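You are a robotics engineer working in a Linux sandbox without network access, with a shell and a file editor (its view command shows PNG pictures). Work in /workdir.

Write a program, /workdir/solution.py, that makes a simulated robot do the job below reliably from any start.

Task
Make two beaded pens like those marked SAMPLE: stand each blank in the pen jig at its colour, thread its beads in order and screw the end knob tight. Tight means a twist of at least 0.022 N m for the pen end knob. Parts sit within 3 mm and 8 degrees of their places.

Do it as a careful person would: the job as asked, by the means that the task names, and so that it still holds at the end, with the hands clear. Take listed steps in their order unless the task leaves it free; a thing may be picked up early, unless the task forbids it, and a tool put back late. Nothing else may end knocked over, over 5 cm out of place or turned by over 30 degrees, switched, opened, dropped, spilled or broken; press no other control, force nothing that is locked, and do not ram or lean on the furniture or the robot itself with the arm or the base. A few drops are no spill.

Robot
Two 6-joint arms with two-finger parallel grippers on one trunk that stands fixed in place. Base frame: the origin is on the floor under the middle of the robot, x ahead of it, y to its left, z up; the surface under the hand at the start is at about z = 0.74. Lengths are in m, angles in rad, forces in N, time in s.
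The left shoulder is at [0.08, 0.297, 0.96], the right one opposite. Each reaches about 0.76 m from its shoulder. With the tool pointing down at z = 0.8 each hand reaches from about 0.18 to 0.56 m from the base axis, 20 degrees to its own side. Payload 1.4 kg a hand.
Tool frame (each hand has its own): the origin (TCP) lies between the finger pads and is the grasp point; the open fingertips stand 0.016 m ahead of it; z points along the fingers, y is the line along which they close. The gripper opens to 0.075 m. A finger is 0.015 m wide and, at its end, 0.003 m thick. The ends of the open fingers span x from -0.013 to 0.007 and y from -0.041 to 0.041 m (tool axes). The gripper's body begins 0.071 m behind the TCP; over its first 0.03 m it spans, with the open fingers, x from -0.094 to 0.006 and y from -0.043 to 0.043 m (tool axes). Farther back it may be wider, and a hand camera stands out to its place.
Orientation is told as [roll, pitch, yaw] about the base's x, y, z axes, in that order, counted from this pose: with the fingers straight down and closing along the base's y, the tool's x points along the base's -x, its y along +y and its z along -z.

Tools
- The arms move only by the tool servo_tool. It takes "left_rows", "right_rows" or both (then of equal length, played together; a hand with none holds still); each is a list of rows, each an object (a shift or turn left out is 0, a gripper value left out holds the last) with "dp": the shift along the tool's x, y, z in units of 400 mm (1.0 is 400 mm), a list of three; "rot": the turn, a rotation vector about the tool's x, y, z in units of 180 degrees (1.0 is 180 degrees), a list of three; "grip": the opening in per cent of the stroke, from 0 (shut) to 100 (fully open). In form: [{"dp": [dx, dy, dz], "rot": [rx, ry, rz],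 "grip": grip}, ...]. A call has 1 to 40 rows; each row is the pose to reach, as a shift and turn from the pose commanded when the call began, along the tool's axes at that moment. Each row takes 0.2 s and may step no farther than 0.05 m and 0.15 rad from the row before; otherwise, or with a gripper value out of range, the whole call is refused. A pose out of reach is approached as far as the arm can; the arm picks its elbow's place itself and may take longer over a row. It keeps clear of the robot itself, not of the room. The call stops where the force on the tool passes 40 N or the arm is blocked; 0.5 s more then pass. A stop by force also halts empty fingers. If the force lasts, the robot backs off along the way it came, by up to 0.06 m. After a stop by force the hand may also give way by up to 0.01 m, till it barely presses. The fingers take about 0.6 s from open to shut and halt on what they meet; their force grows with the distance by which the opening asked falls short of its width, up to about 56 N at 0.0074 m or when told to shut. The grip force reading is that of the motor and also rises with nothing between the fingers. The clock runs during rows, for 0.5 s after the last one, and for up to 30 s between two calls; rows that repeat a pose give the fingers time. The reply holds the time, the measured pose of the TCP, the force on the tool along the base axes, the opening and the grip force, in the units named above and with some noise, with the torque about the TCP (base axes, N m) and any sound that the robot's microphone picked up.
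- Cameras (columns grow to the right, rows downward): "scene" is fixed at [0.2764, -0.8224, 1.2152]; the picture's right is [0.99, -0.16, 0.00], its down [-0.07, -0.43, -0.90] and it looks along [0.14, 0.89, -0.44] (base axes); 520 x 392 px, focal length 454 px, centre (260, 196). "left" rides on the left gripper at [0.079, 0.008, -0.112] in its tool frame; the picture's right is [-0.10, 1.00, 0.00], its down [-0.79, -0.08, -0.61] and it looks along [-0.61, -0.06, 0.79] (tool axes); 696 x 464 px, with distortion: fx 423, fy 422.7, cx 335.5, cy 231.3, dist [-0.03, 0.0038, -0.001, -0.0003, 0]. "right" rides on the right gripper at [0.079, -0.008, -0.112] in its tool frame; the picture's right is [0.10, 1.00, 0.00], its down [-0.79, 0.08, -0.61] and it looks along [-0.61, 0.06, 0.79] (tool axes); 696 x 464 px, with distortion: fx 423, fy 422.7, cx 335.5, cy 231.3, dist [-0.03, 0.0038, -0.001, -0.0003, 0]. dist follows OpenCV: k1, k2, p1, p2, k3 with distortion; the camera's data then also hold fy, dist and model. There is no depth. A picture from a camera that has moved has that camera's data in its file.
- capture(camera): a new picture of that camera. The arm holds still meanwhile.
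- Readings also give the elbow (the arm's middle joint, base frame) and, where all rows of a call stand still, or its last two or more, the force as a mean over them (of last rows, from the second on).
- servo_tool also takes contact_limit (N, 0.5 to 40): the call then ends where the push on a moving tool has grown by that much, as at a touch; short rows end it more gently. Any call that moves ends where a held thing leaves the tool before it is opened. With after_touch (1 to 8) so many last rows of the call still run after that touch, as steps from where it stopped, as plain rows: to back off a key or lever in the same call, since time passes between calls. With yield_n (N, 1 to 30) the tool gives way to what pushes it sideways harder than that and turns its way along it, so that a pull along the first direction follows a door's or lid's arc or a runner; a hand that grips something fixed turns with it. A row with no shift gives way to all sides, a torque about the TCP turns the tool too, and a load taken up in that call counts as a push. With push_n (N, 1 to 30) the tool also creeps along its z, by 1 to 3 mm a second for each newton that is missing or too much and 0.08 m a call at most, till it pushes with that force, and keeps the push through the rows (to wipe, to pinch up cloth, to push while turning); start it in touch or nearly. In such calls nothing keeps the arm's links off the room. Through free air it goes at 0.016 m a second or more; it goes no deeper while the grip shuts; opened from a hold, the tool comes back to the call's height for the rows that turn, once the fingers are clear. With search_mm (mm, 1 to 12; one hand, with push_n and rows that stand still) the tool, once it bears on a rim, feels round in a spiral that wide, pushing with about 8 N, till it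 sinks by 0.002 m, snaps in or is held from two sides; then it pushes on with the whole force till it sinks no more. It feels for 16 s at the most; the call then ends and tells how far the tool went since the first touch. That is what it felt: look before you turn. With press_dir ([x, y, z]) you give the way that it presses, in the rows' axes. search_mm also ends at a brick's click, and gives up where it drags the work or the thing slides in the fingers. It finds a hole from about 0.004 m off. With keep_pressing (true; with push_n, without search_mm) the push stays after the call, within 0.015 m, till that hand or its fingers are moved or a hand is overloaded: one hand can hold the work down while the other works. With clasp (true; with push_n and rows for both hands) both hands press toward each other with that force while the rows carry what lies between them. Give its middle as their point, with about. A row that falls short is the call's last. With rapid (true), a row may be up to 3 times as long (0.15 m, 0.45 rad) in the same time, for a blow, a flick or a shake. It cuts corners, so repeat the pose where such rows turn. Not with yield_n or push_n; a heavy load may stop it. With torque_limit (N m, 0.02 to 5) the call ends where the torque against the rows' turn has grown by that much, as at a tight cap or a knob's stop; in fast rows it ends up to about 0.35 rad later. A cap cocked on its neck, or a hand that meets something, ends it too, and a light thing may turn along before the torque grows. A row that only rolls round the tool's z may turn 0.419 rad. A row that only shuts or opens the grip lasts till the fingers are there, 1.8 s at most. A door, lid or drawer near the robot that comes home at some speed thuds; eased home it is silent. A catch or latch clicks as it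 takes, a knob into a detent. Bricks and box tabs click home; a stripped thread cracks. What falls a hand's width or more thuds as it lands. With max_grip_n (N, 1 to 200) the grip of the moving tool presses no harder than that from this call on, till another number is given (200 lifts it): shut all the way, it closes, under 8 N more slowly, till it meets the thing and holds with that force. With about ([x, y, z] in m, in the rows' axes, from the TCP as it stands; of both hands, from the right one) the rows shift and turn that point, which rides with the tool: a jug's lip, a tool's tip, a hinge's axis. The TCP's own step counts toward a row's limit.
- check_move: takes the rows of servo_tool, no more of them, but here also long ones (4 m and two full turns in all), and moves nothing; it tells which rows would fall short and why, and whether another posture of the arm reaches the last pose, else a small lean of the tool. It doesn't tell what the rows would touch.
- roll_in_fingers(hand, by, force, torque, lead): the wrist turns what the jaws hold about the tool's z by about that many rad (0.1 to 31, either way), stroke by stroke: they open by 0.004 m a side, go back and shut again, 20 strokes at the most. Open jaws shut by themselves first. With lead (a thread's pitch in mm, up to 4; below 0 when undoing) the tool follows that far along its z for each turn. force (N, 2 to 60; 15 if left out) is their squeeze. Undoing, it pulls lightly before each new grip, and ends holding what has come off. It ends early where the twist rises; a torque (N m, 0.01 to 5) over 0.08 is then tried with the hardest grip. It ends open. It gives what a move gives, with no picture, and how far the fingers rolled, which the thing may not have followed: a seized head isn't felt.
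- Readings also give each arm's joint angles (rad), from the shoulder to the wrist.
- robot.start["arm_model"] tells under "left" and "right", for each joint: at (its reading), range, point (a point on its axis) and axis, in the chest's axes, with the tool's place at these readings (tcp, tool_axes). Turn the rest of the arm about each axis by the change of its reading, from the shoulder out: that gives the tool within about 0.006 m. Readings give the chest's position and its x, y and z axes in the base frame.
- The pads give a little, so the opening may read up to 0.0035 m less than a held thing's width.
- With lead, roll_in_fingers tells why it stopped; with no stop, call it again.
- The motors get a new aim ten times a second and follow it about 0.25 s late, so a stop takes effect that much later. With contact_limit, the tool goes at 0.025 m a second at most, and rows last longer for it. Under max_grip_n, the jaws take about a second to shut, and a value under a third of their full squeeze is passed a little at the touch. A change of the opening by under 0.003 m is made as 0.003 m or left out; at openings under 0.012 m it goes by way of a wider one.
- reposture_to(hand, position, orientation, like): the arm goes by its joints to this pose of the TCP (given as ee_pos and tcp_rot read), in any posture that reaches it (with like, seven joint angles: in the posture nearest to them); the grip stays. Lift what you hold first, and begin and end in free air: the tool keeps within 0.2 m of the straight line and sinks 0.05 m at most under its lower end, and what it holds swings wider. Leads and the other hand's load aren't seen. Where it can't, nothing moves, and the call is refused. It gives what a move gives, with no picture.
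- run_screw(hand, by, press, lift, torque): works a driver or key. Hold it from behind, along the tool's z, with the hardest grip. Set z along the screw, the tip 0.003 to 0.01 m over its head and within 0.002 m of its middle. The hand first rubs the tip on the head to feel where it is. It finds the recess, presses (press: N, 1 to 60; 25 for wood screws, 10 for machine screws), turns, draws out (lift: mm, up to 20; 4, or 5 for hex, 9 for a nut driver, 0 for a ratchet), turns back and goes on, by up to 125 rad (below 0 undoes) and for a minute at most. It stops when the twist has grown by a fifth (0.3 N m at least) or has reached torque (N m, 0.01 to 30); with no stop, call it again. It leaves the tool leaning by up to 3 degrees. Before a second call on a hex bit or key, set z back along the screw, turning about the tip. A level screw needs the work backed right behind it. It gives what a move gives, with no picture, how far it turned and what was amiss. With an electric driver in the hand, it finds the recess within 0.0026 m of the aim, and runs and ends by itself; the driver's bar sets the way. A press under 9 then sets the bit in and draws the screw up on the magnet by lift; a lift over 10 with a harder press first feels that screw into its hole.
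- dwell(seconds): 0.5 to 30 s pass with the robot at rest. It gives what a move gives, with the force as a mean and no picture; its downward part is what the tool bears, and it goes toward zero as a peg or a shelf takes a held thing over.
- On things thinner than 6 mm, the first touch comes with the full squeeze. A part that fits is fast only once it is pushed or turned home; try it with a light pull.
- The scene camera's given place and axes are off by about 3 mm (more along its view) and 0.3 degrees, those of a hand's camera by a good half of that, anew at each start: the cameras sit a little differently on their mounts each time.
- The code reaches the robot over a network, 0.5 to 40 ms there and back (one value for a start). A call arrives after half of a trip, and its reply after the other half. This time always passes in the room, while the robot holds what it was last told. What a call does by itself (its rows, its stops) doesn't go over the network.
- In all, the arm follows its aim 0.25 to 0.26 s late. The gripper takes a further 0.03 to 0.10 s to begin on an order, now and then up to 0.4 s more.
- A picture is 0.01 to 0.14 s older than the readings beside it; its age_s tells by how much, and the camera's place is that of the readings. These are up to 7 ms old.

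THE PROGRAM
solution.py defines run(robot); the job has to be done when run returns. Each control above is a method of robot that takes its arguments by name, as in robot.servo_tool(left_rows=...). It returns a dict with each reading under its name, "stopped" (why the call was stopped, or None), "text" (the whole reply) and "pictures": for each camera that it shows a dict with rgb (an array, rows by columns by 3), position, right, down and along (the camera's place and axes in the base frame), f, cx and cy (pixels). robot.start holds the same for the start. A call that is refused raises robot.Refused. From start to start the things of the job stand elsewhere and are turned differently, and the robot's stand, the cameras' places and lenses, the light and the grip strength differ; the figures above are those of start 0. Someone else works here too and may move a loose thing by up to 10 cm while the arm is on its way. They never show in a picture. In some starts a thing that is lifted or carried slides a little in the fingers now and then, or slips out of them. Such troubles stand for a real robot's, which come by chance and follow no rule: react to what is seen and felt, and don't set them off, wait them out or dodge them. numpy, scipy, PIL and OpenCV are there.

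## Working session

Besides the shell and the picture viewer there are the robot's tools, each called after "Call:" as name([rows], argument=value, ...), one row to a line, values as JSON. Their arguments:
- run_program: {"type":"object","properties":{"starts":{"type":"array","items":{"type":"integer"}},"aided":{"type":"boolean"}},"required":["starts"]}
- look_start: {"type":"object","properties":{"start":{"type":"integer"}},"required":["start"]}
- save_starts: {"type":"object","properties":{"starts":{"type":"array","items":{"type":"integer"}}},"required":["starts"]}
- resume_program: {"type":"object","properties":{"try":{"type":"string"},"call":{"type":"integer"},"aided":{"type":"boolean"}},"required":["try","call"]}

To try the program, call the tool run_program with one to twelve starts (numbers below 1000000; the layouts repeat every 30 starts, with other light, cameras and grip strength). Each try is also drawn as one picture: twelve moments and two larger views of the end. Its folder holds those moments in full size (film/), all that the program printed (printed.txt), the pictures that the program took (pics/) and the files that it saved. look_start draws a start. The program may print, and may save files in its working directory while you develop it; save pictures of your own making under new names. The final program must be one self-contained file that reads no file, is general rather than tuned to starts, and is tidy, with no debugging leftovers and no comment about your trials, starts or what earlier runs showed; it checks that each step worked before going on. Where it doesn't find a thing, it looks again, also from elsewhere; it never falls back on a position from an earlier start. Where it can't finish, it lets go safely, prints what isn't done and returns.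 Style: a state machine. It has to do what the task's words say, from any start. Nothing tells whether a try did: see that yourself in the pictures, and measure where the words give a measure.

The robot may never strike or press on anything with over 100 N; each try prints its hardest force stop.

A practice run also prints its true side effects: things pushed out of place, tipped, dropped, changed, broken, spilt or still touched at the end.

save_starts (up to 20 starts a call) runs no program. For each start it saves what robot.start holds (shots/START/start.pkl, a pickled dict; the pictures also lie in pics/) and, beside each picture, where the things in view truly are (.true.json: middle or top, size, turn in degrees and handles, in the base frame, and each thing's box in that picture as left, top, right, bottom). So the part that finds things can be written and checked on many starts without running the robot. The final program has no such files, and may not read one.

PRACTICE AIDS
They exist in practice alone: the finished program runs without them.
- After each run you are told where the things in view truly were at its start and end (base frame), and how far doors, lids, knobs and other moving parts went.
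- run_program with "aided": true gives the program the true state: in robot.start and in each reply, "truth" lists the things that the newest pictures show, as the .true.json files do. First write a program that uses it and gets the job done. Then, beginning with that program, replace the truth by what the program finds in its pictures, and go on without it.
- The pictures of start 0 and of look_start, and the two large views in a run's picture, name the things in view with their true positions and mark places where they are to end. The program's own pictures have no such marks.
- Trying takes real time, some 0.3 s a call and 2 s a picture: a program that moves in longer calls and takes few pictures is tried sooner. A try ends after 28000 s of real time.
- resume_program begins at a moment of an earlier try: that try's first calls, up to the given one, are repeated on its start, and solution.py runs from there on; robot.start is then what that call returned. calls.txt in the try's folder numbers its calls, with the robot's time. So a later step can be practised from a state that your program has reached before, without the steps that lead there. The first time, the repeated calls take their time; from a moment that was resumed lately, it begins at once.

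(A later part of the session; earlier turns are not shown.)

```bash
cd /workdir; cat src/80_job*
```

```text
# ---------------------------------------------------------------- the job

PATIENCE = 5            # setbacks of one step before its pen is given up
SQUEEZE = 18.0
TWIST = 0.045           # N m at which a stroke on the knob ends; tight is 0.022


class State(enum.Enum):
    SURVEY = 'survey'
    CHOOSE = 'choose'
    INSPECT = 'inspect'
    PICK = 'pick'
    SET_DOWN = 'set_down'
    STAND = 'stand'
    THREAD = 'thread'
    START_KNOB = 'start_knob'
    TIGHTEN = 'tighten'
    RECOVER = 'recover'
    FINISH = 'finish'
    DONE = 'done'


class Job:
    """The state machine. Each state is a method that returns the next state or raises a Setback."""

    def __init__(self, robot):
        self.rig = Rig(robot)
        self.scene = Scene()
        self.planner = Planner(self.rig, self.scene)
        self.state = State.SURVEY
        self.recipes = {}       # what each sample bears, from the collar up
        self.tight = set()
        self.setbacks = collections.Counter()
        self.step = None        # the pen in work, and how many parts it has; -1 before its blank stands
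        self.part = None        # the loose part that is to be picked
        self.hand = None
        self.held = None        # the part in that hand: its pose in tool axes, the end that goes first at -z
        self.facing = None      # the tool's axes for bringing it to the jig
        self.exits = {}         # the shift that takes a hand out of a narrow place
        self.tours = 0
        self.errands = []       # parts that have to be moved away from the jig while it is empty, each with its step
        self.retried = False    # the held part has had its second go at the jig

    def advance(self):
        try:
            self.state = getattr(self, self.state.value)()
        except (Setback, self.rig.robot.Refused) as trouble:
            print(f'{self.state.value}: {trouble}')
            self.setbacks[self.step] += 1
            hopeless = self.setbacks[self.step] > PATIENCE + 2 or self.setbacks[None] >= PATIENCE
            self.state = State.FINISH if hopeless else State.RECOVER

    # ------------------------------------------------------------ states

    def survey(self):
        """Look the table over with both hands; the first time, also calibrate and read the samples."""
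        rig, scene = self.rig, self.scene
        views = self.tour()
        if not self.recipes:
            calibrate(rig.hands, views)
            scene.find_fixtures(views)
        scene.find_loose(views)
        if not self.recipes:
            self.recipes = {name: scene.read_sample(name, self.look_at(origin + 0.075 * UP, (10, 22), (0.2, 0.25, 0.3)) + views)
                            + [KNOB] for name, origin in scene.samples.items()}
        steps = {kind: (name, recipe.index(kind)) for name, recipe in self.recipes.items() for kind in recipe}
        self.errands = [(part, steps[part.kind]) for part in scene.parts
                        if not scene.pens and part.kind in steps and self.setbacks[steps[part.kind]] < 2
                        and self.planner.hemmed_in(part, steps[part.kind][0], self.recipes)]
        return State.CHOOSE

    def choose(self):
        """After the errands both blanks come first, then all beads, then the knobs."""
        self.part = None
        if self.errands:
            self.part, self.step = self.errands.pop()
            return State.INSPECT
        steps = [(name, self.scene.progress(name)) for name in BLANKS if name not in self.tight]
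        steps = [step for step in steps if self.setbacks[step] < PATIENCE]
        if not steps:
            return State.FINISH

        def urgency(step):
            left = len(self.recipes[step[0]]) - step[1]
            return step[1] >= 0, left <= 1, self.setbacks[step], left

        self.step = min(steps, key=urgency)
        return State.TIGHTEN if self.step[1] == len(self.recipes[self.step[0]]) else State.INSPECT

    def inspect(self):
        """Look closely at the likeliest part till one proves to be of the wanted kind."""
        scene, kind = self.scene, self.wanted
        group = next((group for group in LOOKALIKES if kind in group), (kind,))
        guesses = [part for part in scene.parts if part.kind is kind or part.kind in group and not part.checked]
        if not guesses:
            raise Setback(f'no {kind.name} is in view')
        guess = max(guesses, key=lambda part: (part.kind is kind, part is self.part, part.quality))
        focus, views = guess.pose.p + 0.02 * UP * (kind.blank and guess.upright), []
        for count in (2, 4):
            views = self.look_at(focus, (40, 28, 55, 70, 82), (0.17, 0.2, 0.24, 0.3), count, views)
            fits = [scene.locate_blank(guess, views)] if kind.blank else [scene.locate(k, guess.pose.p, views) for k in group]
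            found = sorted(filter(None, fits), key=lambda part: -part.claim - 0.1 * (part.kind is guess.kind))
            if found and found[0].upright and all(rival.claim < found[0].claim - 0.2 for rival in found[1:]):
                break
        scene.parts.remove(guess)
        if not found:
            if guess.quality > 1.0:
                raise Setback(f'the {guess.kind.name} is no longer where it was')
            return State.INSPECT
        self.part = found[0]
        self.part.checked = True
        scene.parts.append(self.part)
        return State.PICK if self.part.kind is kind else State.INSPECT

    def pick(self):
        rig, scene, part = self.rig, self.scene, self.part
        grasp, entry = self.approach(part)
        hand = self.hand = grasp.hand
        hold = Pose(np.zeros(3), part.pose.R).inverse() @ grasp.pose
        views = [rig.look(hand.name)]
        solids, height = scene.tall_solids(part), scene.seat(part)[2]
        self.exits[hand] = entry
        rig.settle(hand, (follow_loose(part, views, solids, height) @ hold).shifted(0.022 * UP), 0.0015, 0.008, 1)
        views.append(rig.look(hand.name))
        part.pose = follow_loose(part, views, solids, height)
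        for _ in range(3):
            goal = rig.settle(hand, part.pose @ hold, 0.0008, 0.012, 4)
            views.append(rig.look(hand.name))
            aimed, part.pose = part.pose, follow_loose(part, views, solids, height)
            if norm(part.pose.p - aimed.p) < 0.002:
                break
        surplus = (hand.pose.apply(GRIP) - goal.apply(GRIP))[2]
        if surplus > 0.0012:
            rig.glide(hand, hand.aim.shifted(-surplus * UP), step=0.002)
        rig.grip(hand, 0, max_grip_n=SQUEEZE)
        if abs(hand.gap + 0.8 * MM - grasp.width) > 0.0018:
            rig.grip(hand, grasp.gap)
            raise Setback(f'the fingers did not close on the {part.kind.name} as expected')
        scene.parts.remove(part)
        seat = squared_up(part.kind, hand.pose.inverse() @ part.pose)
        self.take(Part(part.kind, Pose(seat.p, seat.R @ rot_x(math.pi * (grasp.end > 0)))))
        self.exits[hand] = lift_of(part) * UP
        self.withdraw(hand)
        self.retried = False
        self.check_hold([rig.look(hand.name)])
        return self.onward()

    def set_down(self):
        """Rest the held part on the table, to be grasped anew."""
        rig, hand = self.rig, self.hand
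        pose, placed = self.planner.set_down(hand, self.held, self.name)
        self.park(rig.other(hand))
        self.go(hand, pose.shifted(0.04 * UP))
        rig.settle(hand, pose.shifted(0.007 * UP), 0.002, tries=2)
        self.exits[hand] = 0.05 * UP
        rig.glide(hand, hand.aim.shifted(-0.009 * UP), step=0.002)
        self.let_go()
        self.scene.parts.append(placed)
        self.setbacks[self.step] += 0.5
        return State.CHOOSE

    def stand(self):
        """Stand the held blank in the jig."""
        rig, scene, hand, name = self.rig, self.scene, self.hand, self.name
        hole = scene.holes[name]
        depth = JIG_TOP - STANDING - BLANK_FOOT
        posts = self.bring(hole, depth, hole + 0.035 * UP, (25, 38))
        for height in (0.01, 0.007, 0.007):
            rig.settle(hand, self.hover(hole, height), 0.001, tries=4)
            side = self.watch(posts)[1]
            hole = find_marks([RINGS[name]], scene.holes[name], [side], [self.outline], across(side, hole)).pose.p
            if norm((self.foot - hole)[:2]) < 0.002 and angle_between(hand.pose.R @ self.held.axis, UP) < 2.5 * DEG:
                break
        self.exits[hand] = 0.07 * UP
        rig.glide(hand, hand.aim.shifted((hole[2] - self.foot[2] - depth - 0.003) * UP), step=0.004, contact_limit=8)
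        if hole[2] - self.foot[2] < depth - 0.015:
            raise Setback(f'the {name} blank did not go into the jig')
        scene.pens[name] = []
        self.exits[hand] = -BACK_OFF * ahead(self.facing) + 0.01 * UP
        self.let_go()
        return self.check_pen()

    def thread(self):
        """Put the held bead on the rod, take it well down and let it slide the rest of the way."""
        hand, beads = self.hand, self.scene.pens[self.name]
        tip = self.put_on(height=0.0035, dip=0.0075, sink=0.004, play=0.0022)
        self.exits[hand] = 0.05 * UP
        self.rig.glide(hand, hand.aim.shifted((tip[2] - self.foot[2] - self.descent) * UP), step=0.004)
        beads.append(self.held.kind)
        self.exits[hand] = -BACK_OFF * ahead(self.facing) + 0.01 * UP
        self.let_go()
        return self.check_pen()

    def start_knob(self):
        """Set the held knob on the rod and turn it till the thread bites, which a light pull proves."""
        rig, scene, hand, name = self.rig, self.scene, self.hand, self.name
        self.put_on(height=0.0055, dip=0.0055, sink=-0.002, play=0.004)
        self.park(rig.other(hand))
        centre = (hand.pose @ self.held.pose).p
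        yaws = headings_from(hand, hand.aim, centre, Space(scene.tall_solids(name)), self.planner.resting(hand))
        rig.send({hand: [hand.joints_for(hand.aim.turned(rot_z(yaw), centre), 0) for yaw in yaws]})
        seated, top = hand.aim, scene.pens[name][-1]

        def find_bead(point, free):
            fit = find_marks([top], point, [rig.look(hand.name)], [self.outline], free)
            if fit.quality < 0.8 or norm((fit.pose.p - self.foot)[:2]) > 0.005:
                raise Setback(f'the {top.name} is not seen under the knob')
            return fit.pose.p

        below = hand.pose.local(find_bead(centre - (0.012 + top.height / 2) * UP, np.eye(3)))
        low = hand.pose.p[2]
        for _ in range(8):
            if hand.pose.p[2] < low + 0.006:
                rig.glide(hand, hand.aim.shifted(0.004 * UP), step=0.002)
        rise, along = hand.pose.p[2] - low, hand.pose.apply(below)
        if along[2] - find_bead(along - rise / 2 * UP, np.diag([0.3, 0.3, 1.0]))[2] > rise / 2:
            self.setbacks[self.step] += 1
            self.withdraw(hand)
            if self.setbacks[self.step] < PATIENCE:
                return State.START_KNOB
            raise Setback('the knob does not take the thread')
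        rig.glide(hand, seated, step=0.002)
        self.exits[hand], thuds = 0.035 * UP, rig.thuds
        scene.pens[name].append(KNOB)
        self.let_go()
        if rig.thuds > thuds:
            scene.pens[name].pop()
            raise Setback('the knob fell off the rod')
        return State.CHOOSE

    def tighten(self):
        """One hand holds the barrel while the other turns the knob, stroke by stroke, till the twist ends two strokes."""
        rig, scene, name = self.rig, self.scene, self.name
        hand, pitch, first, last, hold = self.planner.screwing(name)
        self.park(hand)
        self.hold_barrel(rig.other(hand), hold)
        top = scene.pens[name][-2]
        marks = [lowered(top, 0.011 + top.height / 2), KNOB]
        centre = scene.on_axis(name, scene.stack_top(name, -1) + 0.011)
        centres = np.array([centre, centre])        # of the knob, as the hand finds it at the end and at the start of its stroke

        def arc(start, end, rise):
            yaws = np.linspace(start, end, math.ceil(abs(end - start) / YAW_STEP) + 1)
            points = np.transpose([np.interp(yaws, (last, first), column) for column in centres.T])
            return [hand.reach(holding(point + rise * UP, attitude(yaw, pitch))) for yaw, point in zip(yaws, points)]

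        def allowed(end):
            """The end of the stroke, drawn in to where the robot still lets the arms come."""
            paths = [arc(middle, end, rise) for rise in (0, 0.03)]
            count = min(rig.playable(hand, path) for path in paths)
            return end if count == len(paths[0]) else middle + (end - middle) * max(count - 2, 0) / (len(paths[0]) - 1)

        middle = (first + last) / 2
        self.go(hand, holding(centre + 0.03 * UP, attitude(middle, pitch)), 0.028)
        self.exits[hand] = 0.035 * UP
        first, last = allowed(first), allowed(last)
        if first - last < 0.4:
            raise Setback(f'no room to turn the knob of the {name} pen')
        points, sights = [], []
        for start, end in ((middle, last), (last, first)):
            rig.send({hand: arc(start, end, 0.03) + arc(end, end, 0.02)})
            view = rig.look(hand.name)
            fit = find_marks(marks, centre, [view], free=across(view, centre), reach=0.011)
            points.append(fit.pose.p if fit.quality > 0.5 else centre)
            sights.append(points[-1] - view.camera.p)
        centres[:] = meeting(np.array(points), sights, centre)
        yaw, turned, stops = first, 0.0, 0
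        while stops < 2:
            if turned > 24 * math.pi or rig.other(hand).gap < BLANKS[name].radius:
                raise Setback(f'the knob of the {name} pen does not get tight')
            rig.send({hand: arc(yaw, first, 0.005) + arc(first, first, 0.003) + arc(first, first, 0.001)})
            rig.grip(hand, 0, max_grip_n=SQUEEZE)
            if abs(hand.gap + 0.5 * MM - 2 * KNOB.radius) > 0.002:
                if hand.gap < 0.005 and not turned and self.setbacks[self.step]:
                    scene.pens[name].pop()
                rig.grip(hand, 0.028)
                raise Setback(f'the fingers did not close on the knob of the {name} pen')
            stopped = rig.send({hand: arc(first, last, 0.001)[1:]}, torque_limit=TWIST)
            yaw = first + wrap(heading(ahead(hand.aim.R)) - first)
            rig.grip(hand, 0.028)
            turned += max(first - yaw, 0.5)
            stops = stops + 1 if stopped and 'torque' in stopped and first - yaw < 0.7 * (first - last) else 0
        self.withdraw(hand)
        self.park(hand)
        rig.grip(rig.other(hand), 0.04)
        self.tight.add(name)
        return State.CHOOSE

    def recover(self):
        """Get the hands free, see what the pen in work still bears, and look the table over again."""
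        rig = self.rig
        if self.held and self.hand.gap < 0.002:
            self.take(None)
        for hand in rig.hands:
            if not (self.held and hand is self.hand) and hand.gap < 0.022:
                rig.grip(hand, 0.034)
        for hand in rig.hands:
            self.withdraw(hand)
        if self.held:
            spent, self.retried = self.retried, self.setbacks[self.step] > 2 or not self.held.kind.blank
            return State.SET_DOWN if spent else self.onward()
        if self.step and KNOB not in self.scene.pens.get(self.name, [KNOB]):
            self.take_stock()
        return State.SURVEY

    def finish(self):
        """Put down what is still held and take the hands away."""
        for _ in range(3):
            for hand in self.rig.hands:
                with contextlib.suppress(Setback, self.rig.robot.Refused):
                    self.park(hand)
                    if self.held and hand is self.hand:
                        self.set_down()
        return State.DONE

    def report(self):
        for name in BLANKS:
            if name not in self.scene.pens:
                print(f'Not done: the {name} blank does not stand in the jig.')
            elif name not in self.tight:
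                missing = ', '.join(kind.name for kind in self.recipes[name][len(self.scene.pens[name]):])
                print(f'Not done: the {name} pen ' + (f'lacks {missing}.' if missing else 'is not screwed tight.'))
            else:
                print(f'The {name} pen is done.')

    # ------------------------------------------------------------ moving

    @property
    def name(self):
        return self.step[0]

    @property
    def wanted(self):
        name, count = self.step
        return BLANKS[name] if count < 0 else self.recipes[name][count]

    def onward(self):
        """The state that comes next for the held part."""
        kind = self.held.kind
        self.facing = self.planner.facing(self.hand, self.held, self.name)
        if self.facing is None or not (kind.blank or self.name in self.scene.pens):
            return State.SET_DOWN
        return State.STAND if kind.blank else State.START_KNOB if kind is KNOB else State.THREAD

    def withdraw(self, hand):
        if hand in self.exits:
            shift = self.exits.pop(hand)
            poses = (hand.aim.shifted(share * shift) for share in np.linspace(0, 1, 8)[1:])
            poses = list(itertools.takewhile(lambda pose: hand.joints_for(pose, 0.01) is not None, poses))
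            stopped = poses and self.rig.glide(hand, *poses)
            if stopped:
                raise Setback(f'the {hand.name} hand was stopped: {stopped}')

    def travel(self, hand, q, gap=None):
        self.withdraw(hand)
        self.rig.anchor(hand)
        if norm(q - hand.told) > 0.002 and not self.rig.travel(hand, q, self.scene.space(), gap):
            raise Setback(f'no free way for the {hand.name} hand')

    def go(self, hand, pose, gap=None):
        self.travel(hand, hand.reach(pose), gap)

    def park(self, hand):
        self.travel(hand, hand.rest)
        self.rig.anchor(hand)

    def approach(self, part):
        """Bring open fingers near a part for the best grasp that the arms may reach. Returns it and the shift that is left."""
        rig = self.rig
        for grasp in itertools.islice(self.planner.grasps(part, self.name), 6):
            hand, pose = grasp.hand, grasp.pose.shifted(part.pose.p)
            entry = 0.025 * UP - 0.05 * ahead(pose.R) if part.kind.blank and part.upright else 0.05 * UP
            self.park(rig.other(hand))
            self.withdraw(hand)
            rig.anchor(hand)
            if rig.travel(hand, hand.reach(pose.shifted(entry)), self.scene.space(), grasp.gap) and rig.allows(hand, [hand.reach(pose)]):
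                return grasp, entry
        raise Setback(f'the fingers cannot get at the {part.kind.name}')

    def take(self, part):
        """Note what the working hand holds."""
        self.held = part
        if part is None:
            self.hand.load = np.zeros((0, 4))
        elif part.kind.blank:
            self.hand.load = np.array([(*part.pose.apply(z * UP), 0.006) for z in np.arange(BLANK_FOOT + 0.005, BLANK_TIP, 0.009)])
        else:
            self.hand.load = np.array([(*part.pose.p, norm(part.kind.points).max())])

    def let_go(self):
        self.rig.grip(self.hand, self.hand.gap + 0.015)
        self.take(None)
        self.withdraw(self.hand)

    def hold_barrel(self, hand, hold):
        """Grip the pen's barrel, feeling for the depth at which the fingers reach it but miss the beads."""
        rig, blank = self.rig, BLANKS[self.name]
        origin, forward = self.scene.on_axis(self.name, STANDING), ahead(hold.R)
        entry = 0.01 * UP - BACK_OFF * forward
        self.go(hand, hold.shifted(entry), 0.036)
        seen = find_marks([stub(blank)], origin, [rig.look(hand.name)], free=hold.R * [0, 1, 0]).pose.p
        hold = hold.shifted(seen - origin)
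        self.exits[hand] = entry
        rig.glide(hand, hold.shifted(0.008 * UP), step=0.006)
        for _ in range(4):
            rig.settle(hand, hold, 0.001, 0.008, 3)
            rig.grip(hand, 0, max_grip_n=22)
            surplus = hand.gap + MM - 2 * blank.radius
            if abs(surplus) < 0.0012:
                return
            rig.grip(hand, 0.036)
            hold = hold.shifted(-math.copysign(0.003, surplus) * forward)
        raise Setback(f'the fingers did not close on the {self.name} barrel')

    # ------------------------------------------------------------ looking

    def tour(self):
        """Pictures from both hands along the survey poses, turned a little differently each round."""
        rig = self.rig
        if self.tours:
            for hand in rig.hands:
                self.park(hand)
        turn = (0, 6, -6)[self.tours % 3]
        self.tours += 1

        def stop(hand, index):
            x, y, z, yaw, pitch, roll = SURVEY[(index + 7 * (hand is rig.right)) % len(SURVEY)]
            return hand.solve(Pose(np.array([x, y * hand.side, z]),
                                   attitude(*np.radians([(yaw + turn) * hand.side, pitch, roll * hand.side]))))

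        views = []
        rig.move_together({rig.left: stop(rig.left, 0)}, {rig.left: FULL_GAP})
        for index in range(len(SURVEY)):
            if rig.move_together({hand: stop(hand, index) for hand in rig.hands}, dict.fromkeys(rig.hands, FULL_GAP)):
                raise Setback('a hand was stopped while looking round')
            views += [rig.look(hand.name) for hand in rig.hands]
        return views

    def look_at(self, point, slopes, ranges, count=2, views=()):
        """Pictures of a point from different sides, at these slopes (degrees) and ranges; the first of each is best."""
        rig = self.rig
        views = list(views)

        def merit(sight, reach):
            apart = min([angle_between(sight, point - view.camera.p) for view in views] + [1.2])
            return apart - 4 * reach - 0.8 * abs(math.asin(-sight[2]) - slopes[0] * DEG) if apart > 0.25 else None

        for hand in sorted(rig.hands, key=lambda hand: -hand.side * point[1]):
            self.park(rig.other(hand))
            self.withdraw(hand)
            while len(views) < count:
                posts = rig.viewpoints(hand, point, self.scene.space(), merit, ranges, np.radians(slopes))
                if not any(self.visit(hand, posts)):
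                    break
                views.append(rig.look(hand.name))
            if len(views) == count:
                break
        if not views:
            raise Setback('there is no place to look from')
        return views

    def visit(self, hand, posts):
        """Take a hand to one after the other of these viewpoints, skipping those near an earlier one; yields whether it got there."""
        self.rig.anchor(hand)
        tried = []
        for q in itertools.islice(posts, 300):
            eye = (hand.pose_at(q) @ hand.mount).p
            if len(tried) < 12 and all(norm(eye - old) > (0.07 if reached else 0.02) for old, reached in tried):
                tried.append((eye, self.rig.travel(hand, q, self.scene.space(), FULL_GAP, detours=0)))
                yield tried[-1][1]

    def check_hold(self, views, threaded=False):
        if self.hand.gap < 0.002 or follow_held(self.held, self.hand, views, threaded).quality < 0.6 * self.held.kind.least:
            raise Setback(f'the {self.held.kind.name} is not held as it should be')

    def check_pen(self):
        """See with both hands that the last part is where it belongs."""
        views = [self.rig.look(hand.name) for hand in self.rig.hands]
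        if not self.scene.shows_part(self.name, self.step[1], views):
            self.take_stock()
            if self.scene.progress(self.name) <= self.step[1]:
                raise Setback(f'the {self.wanted.name} is not on its place')
        return State.CHOOSE

    def take_stock(self):
        """Look closely at the pen in work and strike out what it does not bear."""
        scene, name = self.scene, self.name
        views = self.look_at(scene.on_axis(name, scene.stack_top(name) - 0.01), (12, 25), (0.19, 0.23, 0.28), 3)
        while name in scene.pens and scene.shows_part(name, len(scene.pens[name]) - 1, views) is False:
            if scene.pens[name]:
                scene.pens[name].pop()
            else:
                del scene.pens[name]

    # ------------------------------------------------------------ lining up

    @property
    def lead(self):
        """The end of the held part that goes first, in tool axes."""
        kind = self.held.kind
        return self.held.pose.apply((BLANK_FOOT if kind.blank else -kind.height / 2) * UP)

    @property
    def foot(self):
        return self.hand.pose.apply(self.lead)

    @property
    def descent(self):
        """How far the hand takes a part down the rod."""
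        return min(0.025, TIP - self.scene.stack_top(self.name) - 0.002)

    @property
    def outline(self):
        return (self.hand.pose @ self.held.pose).apply(self.held.kind.points)

    def hover(self, spot, height):
        """The tool pose at which the held part stands upright this high over a spot."""
        R = swing(self.facing @ self.held.axis, UP) @ self.facing
        return Pose(spot + height * UP - R @ self.lead, R)

    def bring(self, spot, depth, focus, slopes):
        """Carry the held part over a spot and set the other hand to watch it go down by depth. Returns further posts."""
        rig, hand = self.rig, self.hand
        self.go(hand, self.hover(spot, 0.028))
        self.exits[hand] = 0.03 * UP
        tool = self.hover(spot, 0)
        outline = (tool @ self.held.pose).apply(self.held.kind.points)
        others = [hole for name, hole in self.scene.holes.items() if name != self.name] + list(self.scene.samples.values())

        def merit(sight, reach):
            finger = tool.apply(finger_corners(hand.gap, -np.sign(sight @ tool.R[:, 1]), 0, 2))
            sideways = np.cross(unit(level(sight)), UP)
            return (2.5 * min(share_in_view(outline, finger, sight), 0.6) + 2 * min(abs(sideways @ ahead(tool.R)), 0.75)
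                    + 25 * min(0.025, *(abs(sideways @ (pen - spot)) for pen in others)) - 5 * reach)

        work = [tool.shifted(rise * UP - back * ahead(tool.R))
                for rise, back in ((0, 0), (0.028, 0), (-depth, 0), (0.01 - depth, BACK_OFF))]
        posts = rig.viewpoints(rig.other(hand), focus, self.scene.space(), merit, (0.2, 0.24, 0.28, 0.34), np.radians(slopes), work)
        posts = (reached and rig.allows(hand, list(map(hand.reach, work))) for reached in self.visit(rig.other(hand), posts))
        if not any(posts):
            raise Setback('there is no place to watch from')
        return posts

    def watch(self, posts, threaded=False):
        """The working hand's picture and the watching hand's, which has to show the fingertips; both correct the held part's pose."""
        rig, hand = self.rig, self.hand
        while True:
            own, side = rig.look(hand.name), rig.look(rig.other(hand).name)
            if side.inside(side.project(hand.pose.p), 20) and register(side, hand, self.outline):
                self.check_hold([own, side], threaded)
                return [own, side]
            if not any(posts):
                raise Setback(f'the {hand.name} hand is not seen from the side')

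    def put_on(self, height, dip, sink, play):
        """Line the held part up at a height over the rod and lower it to a dip under the tip, which is returned.

        It is on when it has sunk so far below the tip and is seen within this play of the rod."""
        rig, scene, hand, name = self.rig, self.scene, self.hand, self.name
        tip = scene.on_axis(name, TIP)
        marks = rod_marks(scene.pens[name], TIP - scene.stack_top(name))
        posts = self.bring(tip, self.descent, tip, (-8, 3, 14, 26))
        for nudge in (0, 0, 1.2, -1.2, 2.4, -2.4):
            aside = nudge * MM * ahead(self.facing)
            rig.settle(hand, self.hover(tip, 0.013), 0.002, 0.008, 2)
            for spare in (2, 1, 0):
                seen, quality = find_tip(marks, level(tip) + TIP * UP, self.watch(posts), self.outline, 0.011, 0.006)
                if quality > 0.85 or not (spare and any(posts)):
                    break
            if quality < 0.6:
                raise Setback(f'the rod of the {name} pen is not seen')
            tip = seen
            for _ in range(3):
                rig.settle(hand, self.hover(tip + aside, height), 0.0005)
                seen, quality = find_tip(marks, tip, self.watch(posts), self.outline, 0.003, 0)
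                tip = seen if quality > 0.6 else tip
                if norm((self.foot - tip - aside)[:2]) < 0.0009:
                    break
            if rig.glide(hand, hand.aim.shifted((tip[2] - self.foot[2] - dip) * UP), step=0.002):
                raise Setback(f'the {hand.name} hand was stopped at the rod')
            seen, quality = find_tip(marks, tip, self.watch(posts, threaded=True), self.outline, 0.005, 0)
            if quality > 0.4 and tip[2] - self.foot[2] > sink and norm((self.foot - seen)[:2]) < play:
                return tip
            rig.glide(hand, self.hover(tip, 0.022), step=0.005)
        raise Setback(f'the {self.held.kind.name} does not go on the rod')


def run(robot):
    job = Job(robot)
    while job.state is not State.DONE:
        job.advance()
    job.report()
```

```bash
cd /workdir; cat src/00_head.py src/20_arm.py src/30_rig.py
```

```text
"""Make two beaded pens: stand the blanks in the jig, thread the beads, screw the knobs on.

The arms calibrate themselves from their own pictures, find every part by fitting
its shape to what the cameras show, and line parts up with the rod while one hand
holds the part and the other hand's camera watches from the side.
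"""
import collections
import contextlib
import copy
import dataclasses
import enum
import itertools
import math
import re
from dataclasses import dataclass

import cv2
import numpy as np
from scipy import ndimage
from scipy.optimize import least_squares
from scipy.sparse.csgraph import shortest_path
from scipy.spatial.distance import cdist
from scipy.spatial.transform import Rotation

MM = 1e-3
DEG = math.pi / 180
UP = np.array([0.0, 0.0, 1.0])
NO_TURN = np.eye(3)
SIDEWAYS = np.diag([1.0, 1.0, 0.0])
TABLE = 0.74


class Setback(Exception):
    """A step did not work out and has to be tried again or given up."""


# ---------------------------------------------------------------- arm model

JOINT_LOW = np.array([-2.583, -1.536, 0.26, -1.536, 0.035, -2.059])
JOINT_HIGH = np.array([3.019, 2.059, 3.054, 1.536, 3.107, 2.059])
UPPER_ARM = 0.264
FOREARM = np.array([-0.06, 0.0, 0.245])
WRIST_LINK = 0.074
WRIST_TO_TCP = np.array([0.044, 0.0, 0.1663])
JOINT_SAG = np.array([0.0, 0.04, 0.04, 0.45, 0.55, 0.0]) * DEG      # per N m of gravity load
JOINT_PLAY = np.array([0.11, 0.0, 0.0, 0.09, 0.09, 0.0]) * DEG
CAMERA_TURN = {'left': [-0.49604, -0.54753, 1.60175], 'right': [-0.53352, -0.48400, 1.41570]}
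FULL_GAP = 0.075
FINGER_TIP = 0.0153
GRIP = np.array([0.001, 0.0, 0.0095])       # where a held part sits between the pads
# Sections through a finger in tool axes: z, x of the back edge, x of the front edge, thickness.
FINGER_SECTIONS = np.array([[FINGER_TIP, -0.0058, 0.006, 0.0028], [-0.011, -0.0262, 0.006, 0.0073],
                            [-0.035, -0.050, 0.007, 0.022], [-0.052, -0.094, 0.007, 0.035],
                            [-0.062, -0.094, 0.007, 0.035]])


def finger_corners(gap, sign, first=0, last=None):
    return np.array([[x, sign * (gap / 2 + y), z] for z, back, front, thick in FINGER_SECTIONS[first:last]
                     for x in (back, front) for y in (0, thick)])


def finger_spheres():
    """Spheres (x, y from the pad, z, radius) that fill one finger."""
    spheres = []
    for z in (0.0141, 0.0115, 0.0085, 0.005, 0.001, -0.0035, -0.009, -0.015, -0.022, -0.031, -0.042, -0.054):
        back, front, thick = (np.interp(-z, -FINGER_SECTIONS[:, 0], FINGER_SECTIONS[:, i]) for i in (1, 2, 3))
        radius = min(thick / 2, 0.009)
        count = math.ceil((front - back - 2 * radius) / (1.8 * radius)) + 1
        for x in np.linspace(back + radius, front - radius, count):
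            spheres += [(x, y, z, radius) for y in {radius, thick - radius}]
    return np.array(spheres)


FINGER_SPHERES = finger_spheres()
BODY_SPHERES = np.array([(x, y, -0.075, 0.016) for x in (-0.08, -0.055, -0.03, -0.005) for y in (-0.035, 0, 0.035)]
                        + [(-0.044, 0, z, 0.032) for z in (-0.11, -0.14, -0.17)]
                        + [(x, 0, -0.12, 0.01) for x in (0.0, 0.02, 0.04, 0.06)])


class Hand:
    """One arm: its kinematics, its calibration and what it was last told and last read."""

    def __init__(self, name, chest):
        self.name = name
        self.side = 1 if name == 'left' else -1
        self.base = np.array([0.06, 0.3 * self.side, 0.0]) + chest
        self.tool_at_zero = np.array([[1.0, 0, 0], [0, 0, -self.side], [0, self.side, 0]])
        self.mount = Pose(np.array([0.079, 0.0078 * self.side, -0.1124]), rot_exp(CAMERA_TURN[name]))
        self.offsets = np.zeros(6)      # true minus read zero of each joint
        self.shift = np.zeros(3)        # true minus read place of the whole arm
        self.gain = np.ones(3)          # takes the colour cast out of its camera's pictures
        self.lag = 0.0          # the side of its play on which the first joint rests
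        self.told = None        # commanded joint angles
        self.adrift = False     # a stop has left the commanded angles in doubt
        self.read = None        # joint angles that the motors report
        self.gap = FULL_GAP
        self.rest = self.solve(Pose(np.array([0.29, 0.33 * self.side, 1.0]), attitude(0, 0.3)))
        self.load = np.zeros((0, 4))    # spheres, in tool axes, around what the fingers hold

    def chain(self, q):
        """The tool pose, and a point on and the direction of each joint's axis."""
        plane = rot_z(-self.side * q[0])
        link = plane @ rot_y(q[1] + q[2] + q[3])
        shoulder = self.base + 0.02 * plane[:, 0]
        elbow = shoulder + plane @ rot_y(q[1])[:, 2] * UPPER_ARM
        knuckle = elbow + plane @ rot_y(q[1] + q[2]) @ FOREARM
        wrist = knuckle + link[:, 2] * WRIST_LINK
        flange = link @ rot_x(-self.side * q[4])
        R = flange @ rot_y(q[5]) @ self.tool_at_zero
        points = np.array([self.base, shoulder, elbow, knuckle, wrist, wrist])
        axes = np.array([-self.side * UP, *[plane[:, 1]] * 3, -self.side * link[:, 0], flange[:, 1]])
        return Pose(wrist + R @ WRIST_TO_TCP, R), points, axes

    def solve(self, pose):
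        """Joint angles of the ideal arm for a tool pose; None out of reach."""
        wrist = pose.p - pose.R @ WRIST_TO_TCP - self.base
        azimuth = heading(wrist)
        R = rot_z(-azimuth) @ pose.R
        yaw = math.acos(min(1.0, max(-1.0, -self.side * R[1, 2])))
        pitch = (math.atan2(R[0, 2], R[2, 2]) + 1) % (2 * math.pi) - 1
        out = math.hypot(wrist[0], wrist[1]) - 0.02 - WRIST_LINK * math.sin(pitch)
        high = wrist[2] - WRIST_LINK * math.cos(pitch)
        forearm = math.hypot(FOREARM[0], FOREARM[2])
        cosine = (out ** 2 + high ** 2 - UPPER_ARM ** 2 - forearm ** 2) / (2 * UPPER_ARM * forearm)
        if abs(cosine) > 1:
            return None
        bend = math.acos(cosine)
        shoulder = math.atan2(out, high) - math.atan2(forearm * math.sin(bend), UPPER_ARM + forearm * cosine)
        elbow = bend - math.atan2(FOREARM[0], FOREARM[2])
        rest = (rot_y(pitch) @ rot_x(-self.side * yaw)).T @ R @ self.tool_at_zero.T
        return np.array([-self.side * azimuth, shoulder, elbow, pitch - shoulder - elbow, yaw,
                         math.atan2(rest[0, 2], rest[0, 0])])

    def error(self, q):
        """True minus read joint angles: the zero offsets and the give under gravity."""
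        tool, points, axes = self.chain(q)
        masses = np.array([1.3, 1.0, 0.45, 1.1])
        centres = np.array([points[1:3].mean(0), points[2:4].mean(0), points[3:5].mean(0),
                            points[4] + 0.058 * tool.R[:, 2]])
        load = np.zeros(6)
        for j in range(1, 5):
            lever = masses[j - 1:] @ (centres[j - 1:] - points[j])
            load[j] = 9.81 * (axes[j, 1] * lever[0] - axes[j, 0] * lever[1])
        return self.offsets + JOINT_SAG * load + JOINT_PLAY * np.tanh(load / 0.05)

    def true_joints(self, q, lag=0.0):
        true = q + self.error(q)
        true[0] -= lag * JOINT_PLAY[0]
        return true

    def pose_at(self, q, lag=0.0):
        return self.chain(self.true_joints(q, lag))[0].shifted(self.shift)

    @property
    def pose(self):
        return self.pose_at(self.read, self.lag)

    @property
    def aim(self):
        return self.pose_at(self.told)

    def joints_for(self, pose, margin=0.03):
        """The joint angles to command so that the tool truly gets there; None out of reach."""
        q = self.solve(pose.shifted(-self.shift))
        if q is None:
            return None
        q = q - self.error(q)
        return q if self.freedom(q) > margin else None

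    def reach(self, pose):
        """Like joints_for, but at the end of a joint's range the tool may lean a little about its grip."""
        q = self.joints_for(pose, 0.015)
        if q is not None:
            return q

        def miss(q):
            tool = self.pose_at(q)
            return np.r_[(tool.apply(GRIP) - pose.apply(GRIP)) / (0.3 * MM), rot_log(tool.R.T @ pose.R) / (8 * DEG)]

        bounds = JOINT_LOW + 0.015, JOINT_HIGH - 0.015
        guess = self.solve(pose)
        fit = least_squares(miss, np.clip(self.told if guess is None else guess, *bounds), bounds=bounds, max_nfev=60)
        if norm(fit.fun) > 1:
            raise Setback(f'out of reach for the {self.name} hand')
        return fit.x

    @staticmethod
    def freedom(q):
        return min((q - JOINT_LOW).min(), (JOINT_HIGH - q).min())

    @staticmethod
    def strain(q):
        """How far the tool may be from where it is thought to be because the elbow is stretched."""
        return max(0.0, 55 - q[2] / DEG) * 0.6 * MM

    def tool_spheres(self, gap):
        fingers = [(FINGER_SPHERES + [0, gap / 2, 0, 0]) * [1, sign, 1, 1] for sign in (-1, 1)]
        camera = np.r_[self.mount.apply([0, 0, -0.012]), 0.018]
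        return np.vstack([*fingers, BODY_SPHERES, camera])

    def spheres(self, q, gap, loaded=False):
        """Spheres (x, y, z, radius) around fingers, gripper, camera and arm at commanded angles q."""
        tool, points, axes = self.chain(self.true_joints(q))
        local = np.vstack([self.tool_spheres(gap), self.load[:loaded * len(self.load)]])
        motor = -self.side * axes[4]
        links = [(*(points[4] + d * motor), 0.037) for d in (0.045, 0.07)]
        for a, b, count, radius in ((4, 3, 3, 0.04), (3, 2, 8, 0.045), (2, 1, 6, 0.05)):
            links += [(*point, radius) for point in np.linspace(points[a], points[b], count)[1:]]
        return np.vstack([np.c_[tool.apply(local[:, :3]), local[:, 3]], links]) + np.r_[self.shift, 0]


@dataclass
class Solid:
    """An upright box, grown sideways by a radius; with no length and width it is a cylinder."""
    x: float
    y: float
    low: float
    high: float
    radius: float = 0.0
    length: float = 0.0
    width: float = 0.0
    yaw: float = 0.0

    @classmethod
    def around(cls, points):
        (x, y), (length, width), degrees = cv2.minAreaRect(np.float32(points[:, :2]))
        return cls(x, y, points[:, 2].min(), points[:, 2].max(), 0.0, length, width, degrees * DEG)

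    @property
    def frame(self):
        return Pose(np.array([self.x, self.y, (self.low + self.high) / 2]), rot_z(self.yaw))

    @property
    def halves(self):
        return np.array([self.length / 2 + self.radius, self.width / 2 + self.radius, (self.high - self.low) / 2])

    @property
    def corners(self):
        return self.frame.apply(np.array(list(itertools.product((-1, 1), repeat=3))) * self.halves)

    def may_hide(self, point, eye):
        """False where the point and the eye lie outside the same face."""
        a, b = self.frame.local([point, eye])
        return not ((np.minimum(abs(a), abs(b)) > self.halves) & (a * b > 0)).any()


class Space:
    """The table and the solids on it."""

    def __init__(self, solids=()):
        rows = [(s.x, s.y, s.low, s.high, s.radius, s.length / 2, s.width / 2, s.yaw) for s in solids]
        self.solids = np.array(rows).reshape(-1, 8)

    def distances(self, spheres):
        """How far each sphere is from each solid."""
        x, y, low, high, radius, length, width, yaw = self.solids.T
        dx, dy, z = spheres[:, :1] - x, spheres[:, 1:2] - y, spheres[:, 2:3]
        along, across = abs(dx * np.cos(yaw) + dy * np.sin(yaw)) - length, abs(dy * np.cos(yaw) - dx * np.sin(yaw)) - width
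        side = np.hypot(np.maximum(along, 0), np.maximum(across, 0)) + np.minimum(np.maximum(along, across), 0) - radius
        over = np.maximum(z - high, low - z)
        return np.hypot(np.maximum(side, 0), np.maximum(over, 0)) + np.minimum(np.maximum(side, over), 0) - spheres[:, 3:]

    def clearance(self, spheres, table=True):
        floor = (spheres[:, 2] - spheres[:, 3]).min() - TABLE if table else 1.0
        return min(floor, self.distances(spheres).min(initial=1.0))


def separation(a, b):
    """The smallest gap between two sets of spheres."""
    return (cdist(a[:, :3], b[:, :3]) - a[:, 3:] - b[:, 3]).min()

# ---------------------------------------------------------------- pictures and motion

class View:
    """A picture, the pose of its camera and where the hands were."""

    def __init__(self, picture, name, hands):
        self.name = name
        self.rgb = np.asarray(picture['rgb'])
        self.focal = np.array([picture['f'], picture.get('fy', picture['f'])])
        self.centre = np.array([picture['cx'], picture['cy']])
        self.dist = np.array(picture.get('dist', np.zeros(5)), float)
        axes = Rotation.from_matrix(np.array([picture[k] for k in ('right', 'down', 'along')]).T).as_matrix()
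        self.camera = Pose(np.array(picture['position'], float), axes)
        self.arms = {h.name: (h.read.copy(), h.lag, h.gap) for h in hands}
        self.tools = {}
        self.place(hands)

    def place(self, hands):
        """Work out the true poses of the tools and of the camera from the calibration."""
        for hand in hands:
            q, lag, gap = self.arms[hand.name]
            self.tools[hand.name] = (hand.pose_at(q, lag), gap)
            if hand.name == self.name:
                self.camera = self.tools[hand.name][0] @ hand.mount
                self.gain = hand.gain

    def shift(self, shift):
        tool, gap = self.tools[self.name]
        self.camera, self.tools[self.name] = self.camera.shifted(shift), (tool.shifted(shift), gap)

    def balanced(self):
        """The picture with the colour cast taken out, so that the table is a grey of 100."""
        return np.minimum(self.rgb * self.gain.astype(np.float32), np.float32(255 * self.gain.min()))

    def project(self, points):
        local = self.camera.local(points)
        xy = np.clip(local[..., :2] / np.maximum(local[..., 2:], 5 * MM), -2, 2)
        x, y = xy[..., 0], xy[..., 1]
        k1, k2, p1, p2, _ = self.dist
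        r2 = x * x + y * y
        radial = 1 + k1 * r2 + k2 * r2 * r2
        bent = np.stack([x * radial + 2 * p1 * x * y + p2 * (r2 + 2 * x * x),
                         y * radial + p1 * (r2 + 2 * y * y) + 2 * p2 * x * y], -1)
        return bent * self.focal + self.centre

    def sight(self, pixels):
        """Unit directions of pixels in the camera's axes."""
        pixels = np.asarray(pixels, float)
        xy = cv2.undistortPoints(((pixels - self.centre) / self.focal).reshape(-1, 1, 2), np.eye(3), self.dist)
        xy = xy.reshape(pixels.shape)
        return unit(np.concatenate([xy, np.ones_like(xy[..., :1])], -1))

    def rays(self, pixels):
        return self.sight(pixels) @ self.camera.R.T

    def at_height(self, pixels, z):
        rays = self.rays(pixels)
        return self.camera.p + rays * ((z - self.camera.p[2]) / np.minimum(rays[..., 2:], -1e-3))

    def scale(self, point):
        """Pixels per metre at a point."""
        return self.focal[0] / max(self.camera.local(point)[2], 0.01)

    def inside(self, pixels, border=0):
        size = np.array(self.rgb.shape[1::-1])
        return ((pixels >= border) & (pixels <= size - 1 - border)).all(-1)

    def mask(self, solids, grow=0):
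        """The pixels that these convex solids, each given by its corners, cover."""
        mask = np.zeros(self.rgb.shape[:2], np.uint8)
        for corners in solids:
            if (self.camera.local(corners)[:, 2] > 0.01).all():
                hull = cv2.convexHull(self.project(corners).astype(np.float32))
                cv2.fillConvexPoly(mask, np.int32(np.round(hull * 16)), 1, shift=4)
        if grow:
            mask = cv2.dilate(mask, cv2.getStructuringElement(cv2.MORPH_ELLIPSE, (2 * grow + 1,) * 2))
        return mask > 0

    def cover(self, grow=0, but=()):
        """The pixels that the grippers hide, but for some fingers, each given as its hand's name and its side."""
        solids = []
        for name, (tool, gap) in self.tools.items():
            own = [finger_corners(gap, sign, i, i + 2) for sign in (-1, 1) if (name, sign) not in but
                   for i in range(len(FINGER_SECTIONS) - 1)]
            own.append(np.array(list(itertools.product((-0.094, 0.009), (-0.05, 0.05), (-0.06, -0.09)))))
            if name != self.name:
                own.append(np.array(list(itertools.product((-0.075, -0.013), (-0.03, 0.03), (-0.09, -0.24)))))
            solids += [tool.apply(corners) for corners in own]
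        return self.mask(solids, grow)

    def table_colour(self):
        """The usual colour of the table in this picture; None where it shows too little of it."""
        pixels = np.moveaxis(np.mgrid[4:self.rgb.shape[1]:8, 4:self.rgb.shape[0]:8], 0, -1).reshape(-1, 2)
        x, y, _ = self.at_height(pixels, TABLE).T
        pixels = pixels[(x > 0.24) & (x < 0.74) & (abs(y) < 0.55) & ~self.cover(6)[pixels[:, 1], pixels[:, 0]]]
        return np.median(self.rgb[pixels[:, 1], pixels[:, 0]], 0) + 0.5 if len(pixels) > 100 else None


class Rig:
    """Sends joint paths to the robot as tool rows and keeps track of its readings."""

    def __init__(self, robot):
        self.robot = robot
        chest = np.array([0.0, 0.0, round(robot.start['chest position'][2], 2)])
        self.hands = [Hand('left', chest), Hand('right', chest)]
        self.left, self.right = self.hands
        self.thuds = 0      # things heard to fall
        self.note(robot.start)
        for hand in self.hands:
            hand.told = hand.read.copy()

    def other(self, hand):
        return self.right if hand is self.left else self.left

    def note(self, reply):
        self.reply = reply
        self.thuds += 'thud' in reply.get('text', '')
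        for hand in self.hands:
            R = Rotation.from_euler('xyz', reply[f'{hand.name}_tcp_rot']).as_matrix() @ FINGERS_DOWN
            pose = Pose(np.array(reply[f'{hand.name}_ee_pos'], float), R)
            q = np.array(reply[f'{hand.name}_joint angles'], float)[[0, 1, 3, 4, 5, 6]]
            tool, points, axes = hand.chain(q)
            jacobian = np.vstack([np.cross(axes, tool.p - points).T / 0.15, axes.T / 0.7, np.eye(6)])
            q += np.linalg.lstsq(jacobian, np.r_[(pose.p - tool.p) / 0.15, rot_log(R @ tool.R.T) / 0.7, np.zeros(6)],
                                 rcond=None)[0]
            if hand.read is not None:
                hand.lag = float(np.clip(hand.lag + (q[0] - hand.read[0]) / JOINT_PLAY[0], -1, 1))
            hand.read = q
            hand.gap = reply[f'{hand.name}_finger_gap']

    def look(self, name):
        return View(self.robot.capture(camera=name)['pictures'][name], name, self.hands)

    @staticmethod
    def rows(hand, path, gap=None):
        origin = hand.chain(hand.told)[0].inverse()
        steps = [origin @ hand.chain(q)[0] for q in path]
        grip = {} if gap is None else {'grip': float(np.clip(100 * gap / FULL_GAP, 0, 100))}
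        rows, last = [], np.zeros(3)
        for step in steps:
            turn = rot_log(step.R) / math.pi
            last = turn - 2 * unit(turn) if norm(turn - last) > 1.5 else turn       # no jump at half a turn
            rows.append({'dp': (step.p / 0.4).tolist(), 'rot': last.tolist(), **grip})
        return {f'{hand.name}_rows': rows}

    @staticmethod
    def short_rows(hand, reply):
        """The rows, counted from 1, of which a reply says that a hand falls short."""
        found = re.search(hand.name + r' hand (?:would fall short|out of reach)[^:]*: row ([\d, ]+)', reply['text'])
        return [int(row) for row in re.findall(r'\d+', found[1])] if found else []

    def playable(self, hand, path):
        """How many of these waypoints the robot's own guard lets a hand reach."""
        return min(self.short_rows(hand, self.robot.check_move(**self.rows(hand, path))), default=len(path) + 1) - 1

    def allows(self, hand, path):
        path = path[::-math.ceil(len(path) / 40)][::-1]
        return self.playable(hand, path) == len(path)

    def send(self, paths, gaps=None, **options):
        """Play joint paths of equal length, one row a waypoint. Returns why the robot stopped, if it did."""
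        for first in range(0, max(map(len, paths.values())), 40):
            pieces = {hand: path[first:first + 40] for hand, path in paths.items()}
            rows = collections.ChainMap(*(self.rows(hand, piece, (gaps or {}).get(hand)) for hand, piece in pieces.items()))
            self.note(self.robot.servo_tool(**rows, **options))
            short = [hand for hand in pieces if self.short_rows(hand, self.reply)]
            why = self.reply['stopped'] or short and 'it fell short'
            for hand, piece in pieces.items():
                hand.adrift |= bool(why)
                if hand in short or why and 'measured' in why:
                    hand.told = hand.read.copy()
                else:
                    hand.told = self.progress(hand, [hand.told] + piece) if why else piece[-1].copy()
            if why:
                return why
        return None

    def anchor(self, hand):
        """Command the pose at which a hand in free air is meant to be, so that later rows count from a known pose."""
        if hand.adrift:
            pose = hand.chain(hand.told)[0]
            angles = Rotation.from_matrix(pose.R @ FINGERS_DOWN).as_euler('xyz')
            with contextlib.suppress(self.robot.Refused):
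                self.note(self.robot.reposture_to(hand=hand.name, position=pose.p.tolist(), orientation=angles.tolist(),
                                                  like=list(self.reply[f'{hand.name}_joint angles'])))
                hand.adrift = False

    @staticmethod
    def progress(hand, path):
        """The point of a joint path at which a stopped hand stands."""
        fine = np.concatenate([np.linspace(a, b, 25) for a, b in zip(path, path[1:])])
        here = hand.chain(hand.read)[0].p
        return min(fine, key=lambda q: norm(hand.chain(q)[0].p - here) + 0.01 * norm(q - hand.read))

    @staticmethod
    def sweep(hand, start, end, step=0.035):
        """Waypoints on the straight joint path, each within a row's reach of the one before."""
        count = 1
        while True:
            path = list(np.linspace(start, end, count + 1))
            tools = [hand.chain(q)[0] for q in path]
            excess = max(max(norm(b.p - a.p) / step, norm(rot_log(a.R.T @ b.R)) / 0.135)
                         for a, b in zip(tools, tools[1:]))
            if excess <= 1:
                return path[1:]
            count = max(count + 1, int(count * excess))

    def move_together(self, targets, gaps=None):
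        paths = {hand: self.sweep(hand, hand.told, q) for hand, q in targets.items()}
        length = max(map(len, paths.values()))
        return self.send({hand: list(np.linspace(hand.told, q, length + 1)[1:]) for hand, q in targets.items()}, gaps)

    def route(self, hand, goal, space, gap, berth, detours):
        """Corners of a joint path to goal that keeps clear of the solids and a berth from the other arm; None if there is none.

        With detours, so many random poses near both ends are tried as well, and the way may be narrower."""
        other = self.other(hand)
        theirs = other.spheres(other.told, other.gap, loaded=True)

        def room(q):
            spheres = hand.spheres(q, gap, loaded=True)
            return min(space.clearance(spheres), separation(spheres, theirs) - berth)

        ends = [(hand.pose_at(q), room(q)) for q in (hand.told, goal)]
        margin = 0.012 if detours else 0.02

        def free(a, b):
            for q in self.sweep(hand, a, b, 0.008):
                tcp = hand.pose_at(q).p
                if room(q) < min(margin, *(left - MM + 10 * margin * norm(tcp - end.p) for end, left in ends)):
                    return False
            return True

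        corners = [hand.told, goal, hand.rest, hand.solve(Pose(np.array([0.4, 0.25 * hand.side, 1.05]), attitude(0, 0.8)))]
        poses = [end.shifted(rise * UP - back * unit(level(end.p - hand.base)))
                 for (end, _), rise, back in itertools.product(ends, (0, 0.05, 0.12, 0.23), (0, 0.06, 0.14)) if rise + back]
        poses += [Pose(end.p + 0.06 * noise[:3] + 0.03 * UP, end.R @ rot_exp(0.15 * noise[3:]))
                  for end, _ in ends for noise in np.random.default_rng(0).normal(size=(detours, 6))]
        corners += [q for q in map(hand.joints_for, poses) if q is not None and room(q) > 0.008]
        places = np.array([np.r_[hand.pose_at(q).p, 0.1 * q] for q in corners])
        cost = cdist(places, places) + 0.05
        checked = set()
        while True:
            before = shortest_path(cost, indices=0, return_predecessors=True)[1]
            if before[1] < 0:
                return None
            way = [1]
            while way[0]:
                way.insert(0, before[way[0]])
            legs = [leg for leg in zip(way, way[1:]) if leg not in checked]
            blocked = next((leg for leg in legs if not free(corners[leg[0]], corners[leg[1]]) or checked.add(leg)), None)
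            if blocked is None:
                return [corners[k] for k in way[1:]]
            cost[blocked] = cost[blocked[::-1]] = np.inf

    def travel(self, hand, goal, space, gap=None, detours=60):
        """Take a hand to goal on a free way that the robot's guard allows. False if there is none."""
        for count, berth in itertools.product(sorted({0, detours}), (0.008, 0.04)):
            corners = self.route(hand, goal, space, max(hand.gap, gap or 0), berth, count) or []
            path = [q for start, end in zip([hand.told] + corners, corners) for q in self.sweep(hand, start, end) + [end]]
            if path and self.allows(hand, path):
                stopped = self.send({hand: path}, {hand: gap})
                if stopped:
                    raise Setback(f'the {hand.name} hand was stopped: {stopped}')
                return True
        return False

    def line(self, hand, start, end, step):
        """Joint waypoints that take the tool straight from one pose to another."""
        count = max(1, math.ceil(max(norm(end.p - start.p) / step, norm(rot_log(start.R.T @ end.R)) / 0.1)))
        return [hand.reach(start.toward(end, t)) for t in np.linspace(0, 1, count + 1)[1:]]

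    def glide(self, hand, *poses, step=0.01, **options):
        path = []
        for start, end in zip((hand.aim,) + poses, poses):
            path += self.line(hand, start, end, step)
        return self.send({hand: path}, **options)

    def settle(self, hand, goal, tolerance, hop=0.016, tries=8):
        """Come down on goal again and again, aiming off by what friction took, till the tool stands there.

        Returns the goal, raised if the tool bears on something before it gets there."""
        target, above = hand.reach(goal), hand.reach(goal.shifted(hop * UP))
        bias, highs = np.zeros(6), []
        for attempt in range(tries):
            path = self.sweep(hand, hand.told, above + bias) + list(np.linspace(above, target, 3) + bias)
            if self.send({hand: path}):
                raise Setback(f'the {hand.name} hand was stopped')
            miss = hand.pose.apply(GRIP) - goal.apply(GRIP)
            if norm(miss * [1, 1, 0.35]) < tolerance * (1 + 0.15 * attempt):
                break
            highs = highs[-2:] + [miss[2]]
            if attempt >= 2 and min(highs) > 0.003 and np.ptp(highs) < 0.0012:
                return self.settle(hand, goal.shifted((miss[2] + 0.5 * MM) * UP), tolerance, hop, tries - 1)
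            bias -= (0.8 if attempt < 2 else 0.5) * (hand.read - target)
        return goal

    def grip(self, hand, gap, **options):
        self.send({hand: [hand.told]}, {hand: gap}, **options)

    def viewpoints(self, hand, target, space, merit, ranges, slopes, other_at=()):
        """Joint angles from which the hand's camera sees target, the best by merit(sight line, range) first, if it has any.

        They leave room for the other hand at all the poses other_at, and look past it at the first of these."""
        other = self.other(hand)
        theirs = [other.spheres(q, other.gap) for q in map(other.reach, other_at)] or [other.spheres(other.told, other.gap)]
        apart = space.distances(np.r_[target, 0.004][None])[0] > 0
        options = []
        for bearing, slope, reach in itertools.product(np.arange(0, 360, 12) * DEG, slopes, ranges):
            sight = attitude(bearing, math.pi / 2 - slope)
            worth = merit(sight[:, 2], reach)
            if worth is None:
                continue
            for dip, lean in itertools.product((0.15, -0.08, -0.3), (0, -0.45, 0.45)):
                R = sight @ rot_z(lean) @ rot_y(dip - math.asin(hand.mount.R[0, 2]))
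                pose = Pose(target - reach * sight[:, 2] - R @ hand.mount.p, R)
                q = hand.solve(pose)
                if q is not None and hand.freedom(q) > 0.12:
                    cost = 0.1 * (abs(lean) + abs(dip)) + 0.03 * norm(q - hand.told) + 120 * hand.strain(q)
                    options.append((worth - cost, pose, sight[:, 2], reach))
        options.sort(key=lambda option: -option[0])
        for first in range(0, len(options), 150):
            posts = []
            for worth, pose, sight, reach in options[first:first + 150]:
                q = hand.joints_for(pose)
                beam = np.array([(*(target - d * sight), 0.004 + 0.03 * d) for d in np.arange(0.01, reach, 0.006)])
                if q is not None and (space.distances(beam)[:, apart] > 0).all() and separation(beam[4:], theirs[0]) > 0:
                    spheres = hand.spheres(q, FULL_GAP)
                    berth = min(separation(spheres, each) for each in theirs)
                    if berth > 0.025 and space.clearance(spheres) > 0.015:
                        posts.append((worth + 15 * min(berth, 0.055), q))
            yield from (q for _, q in sorted(posts, key=lambda post: -post[0]))
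```

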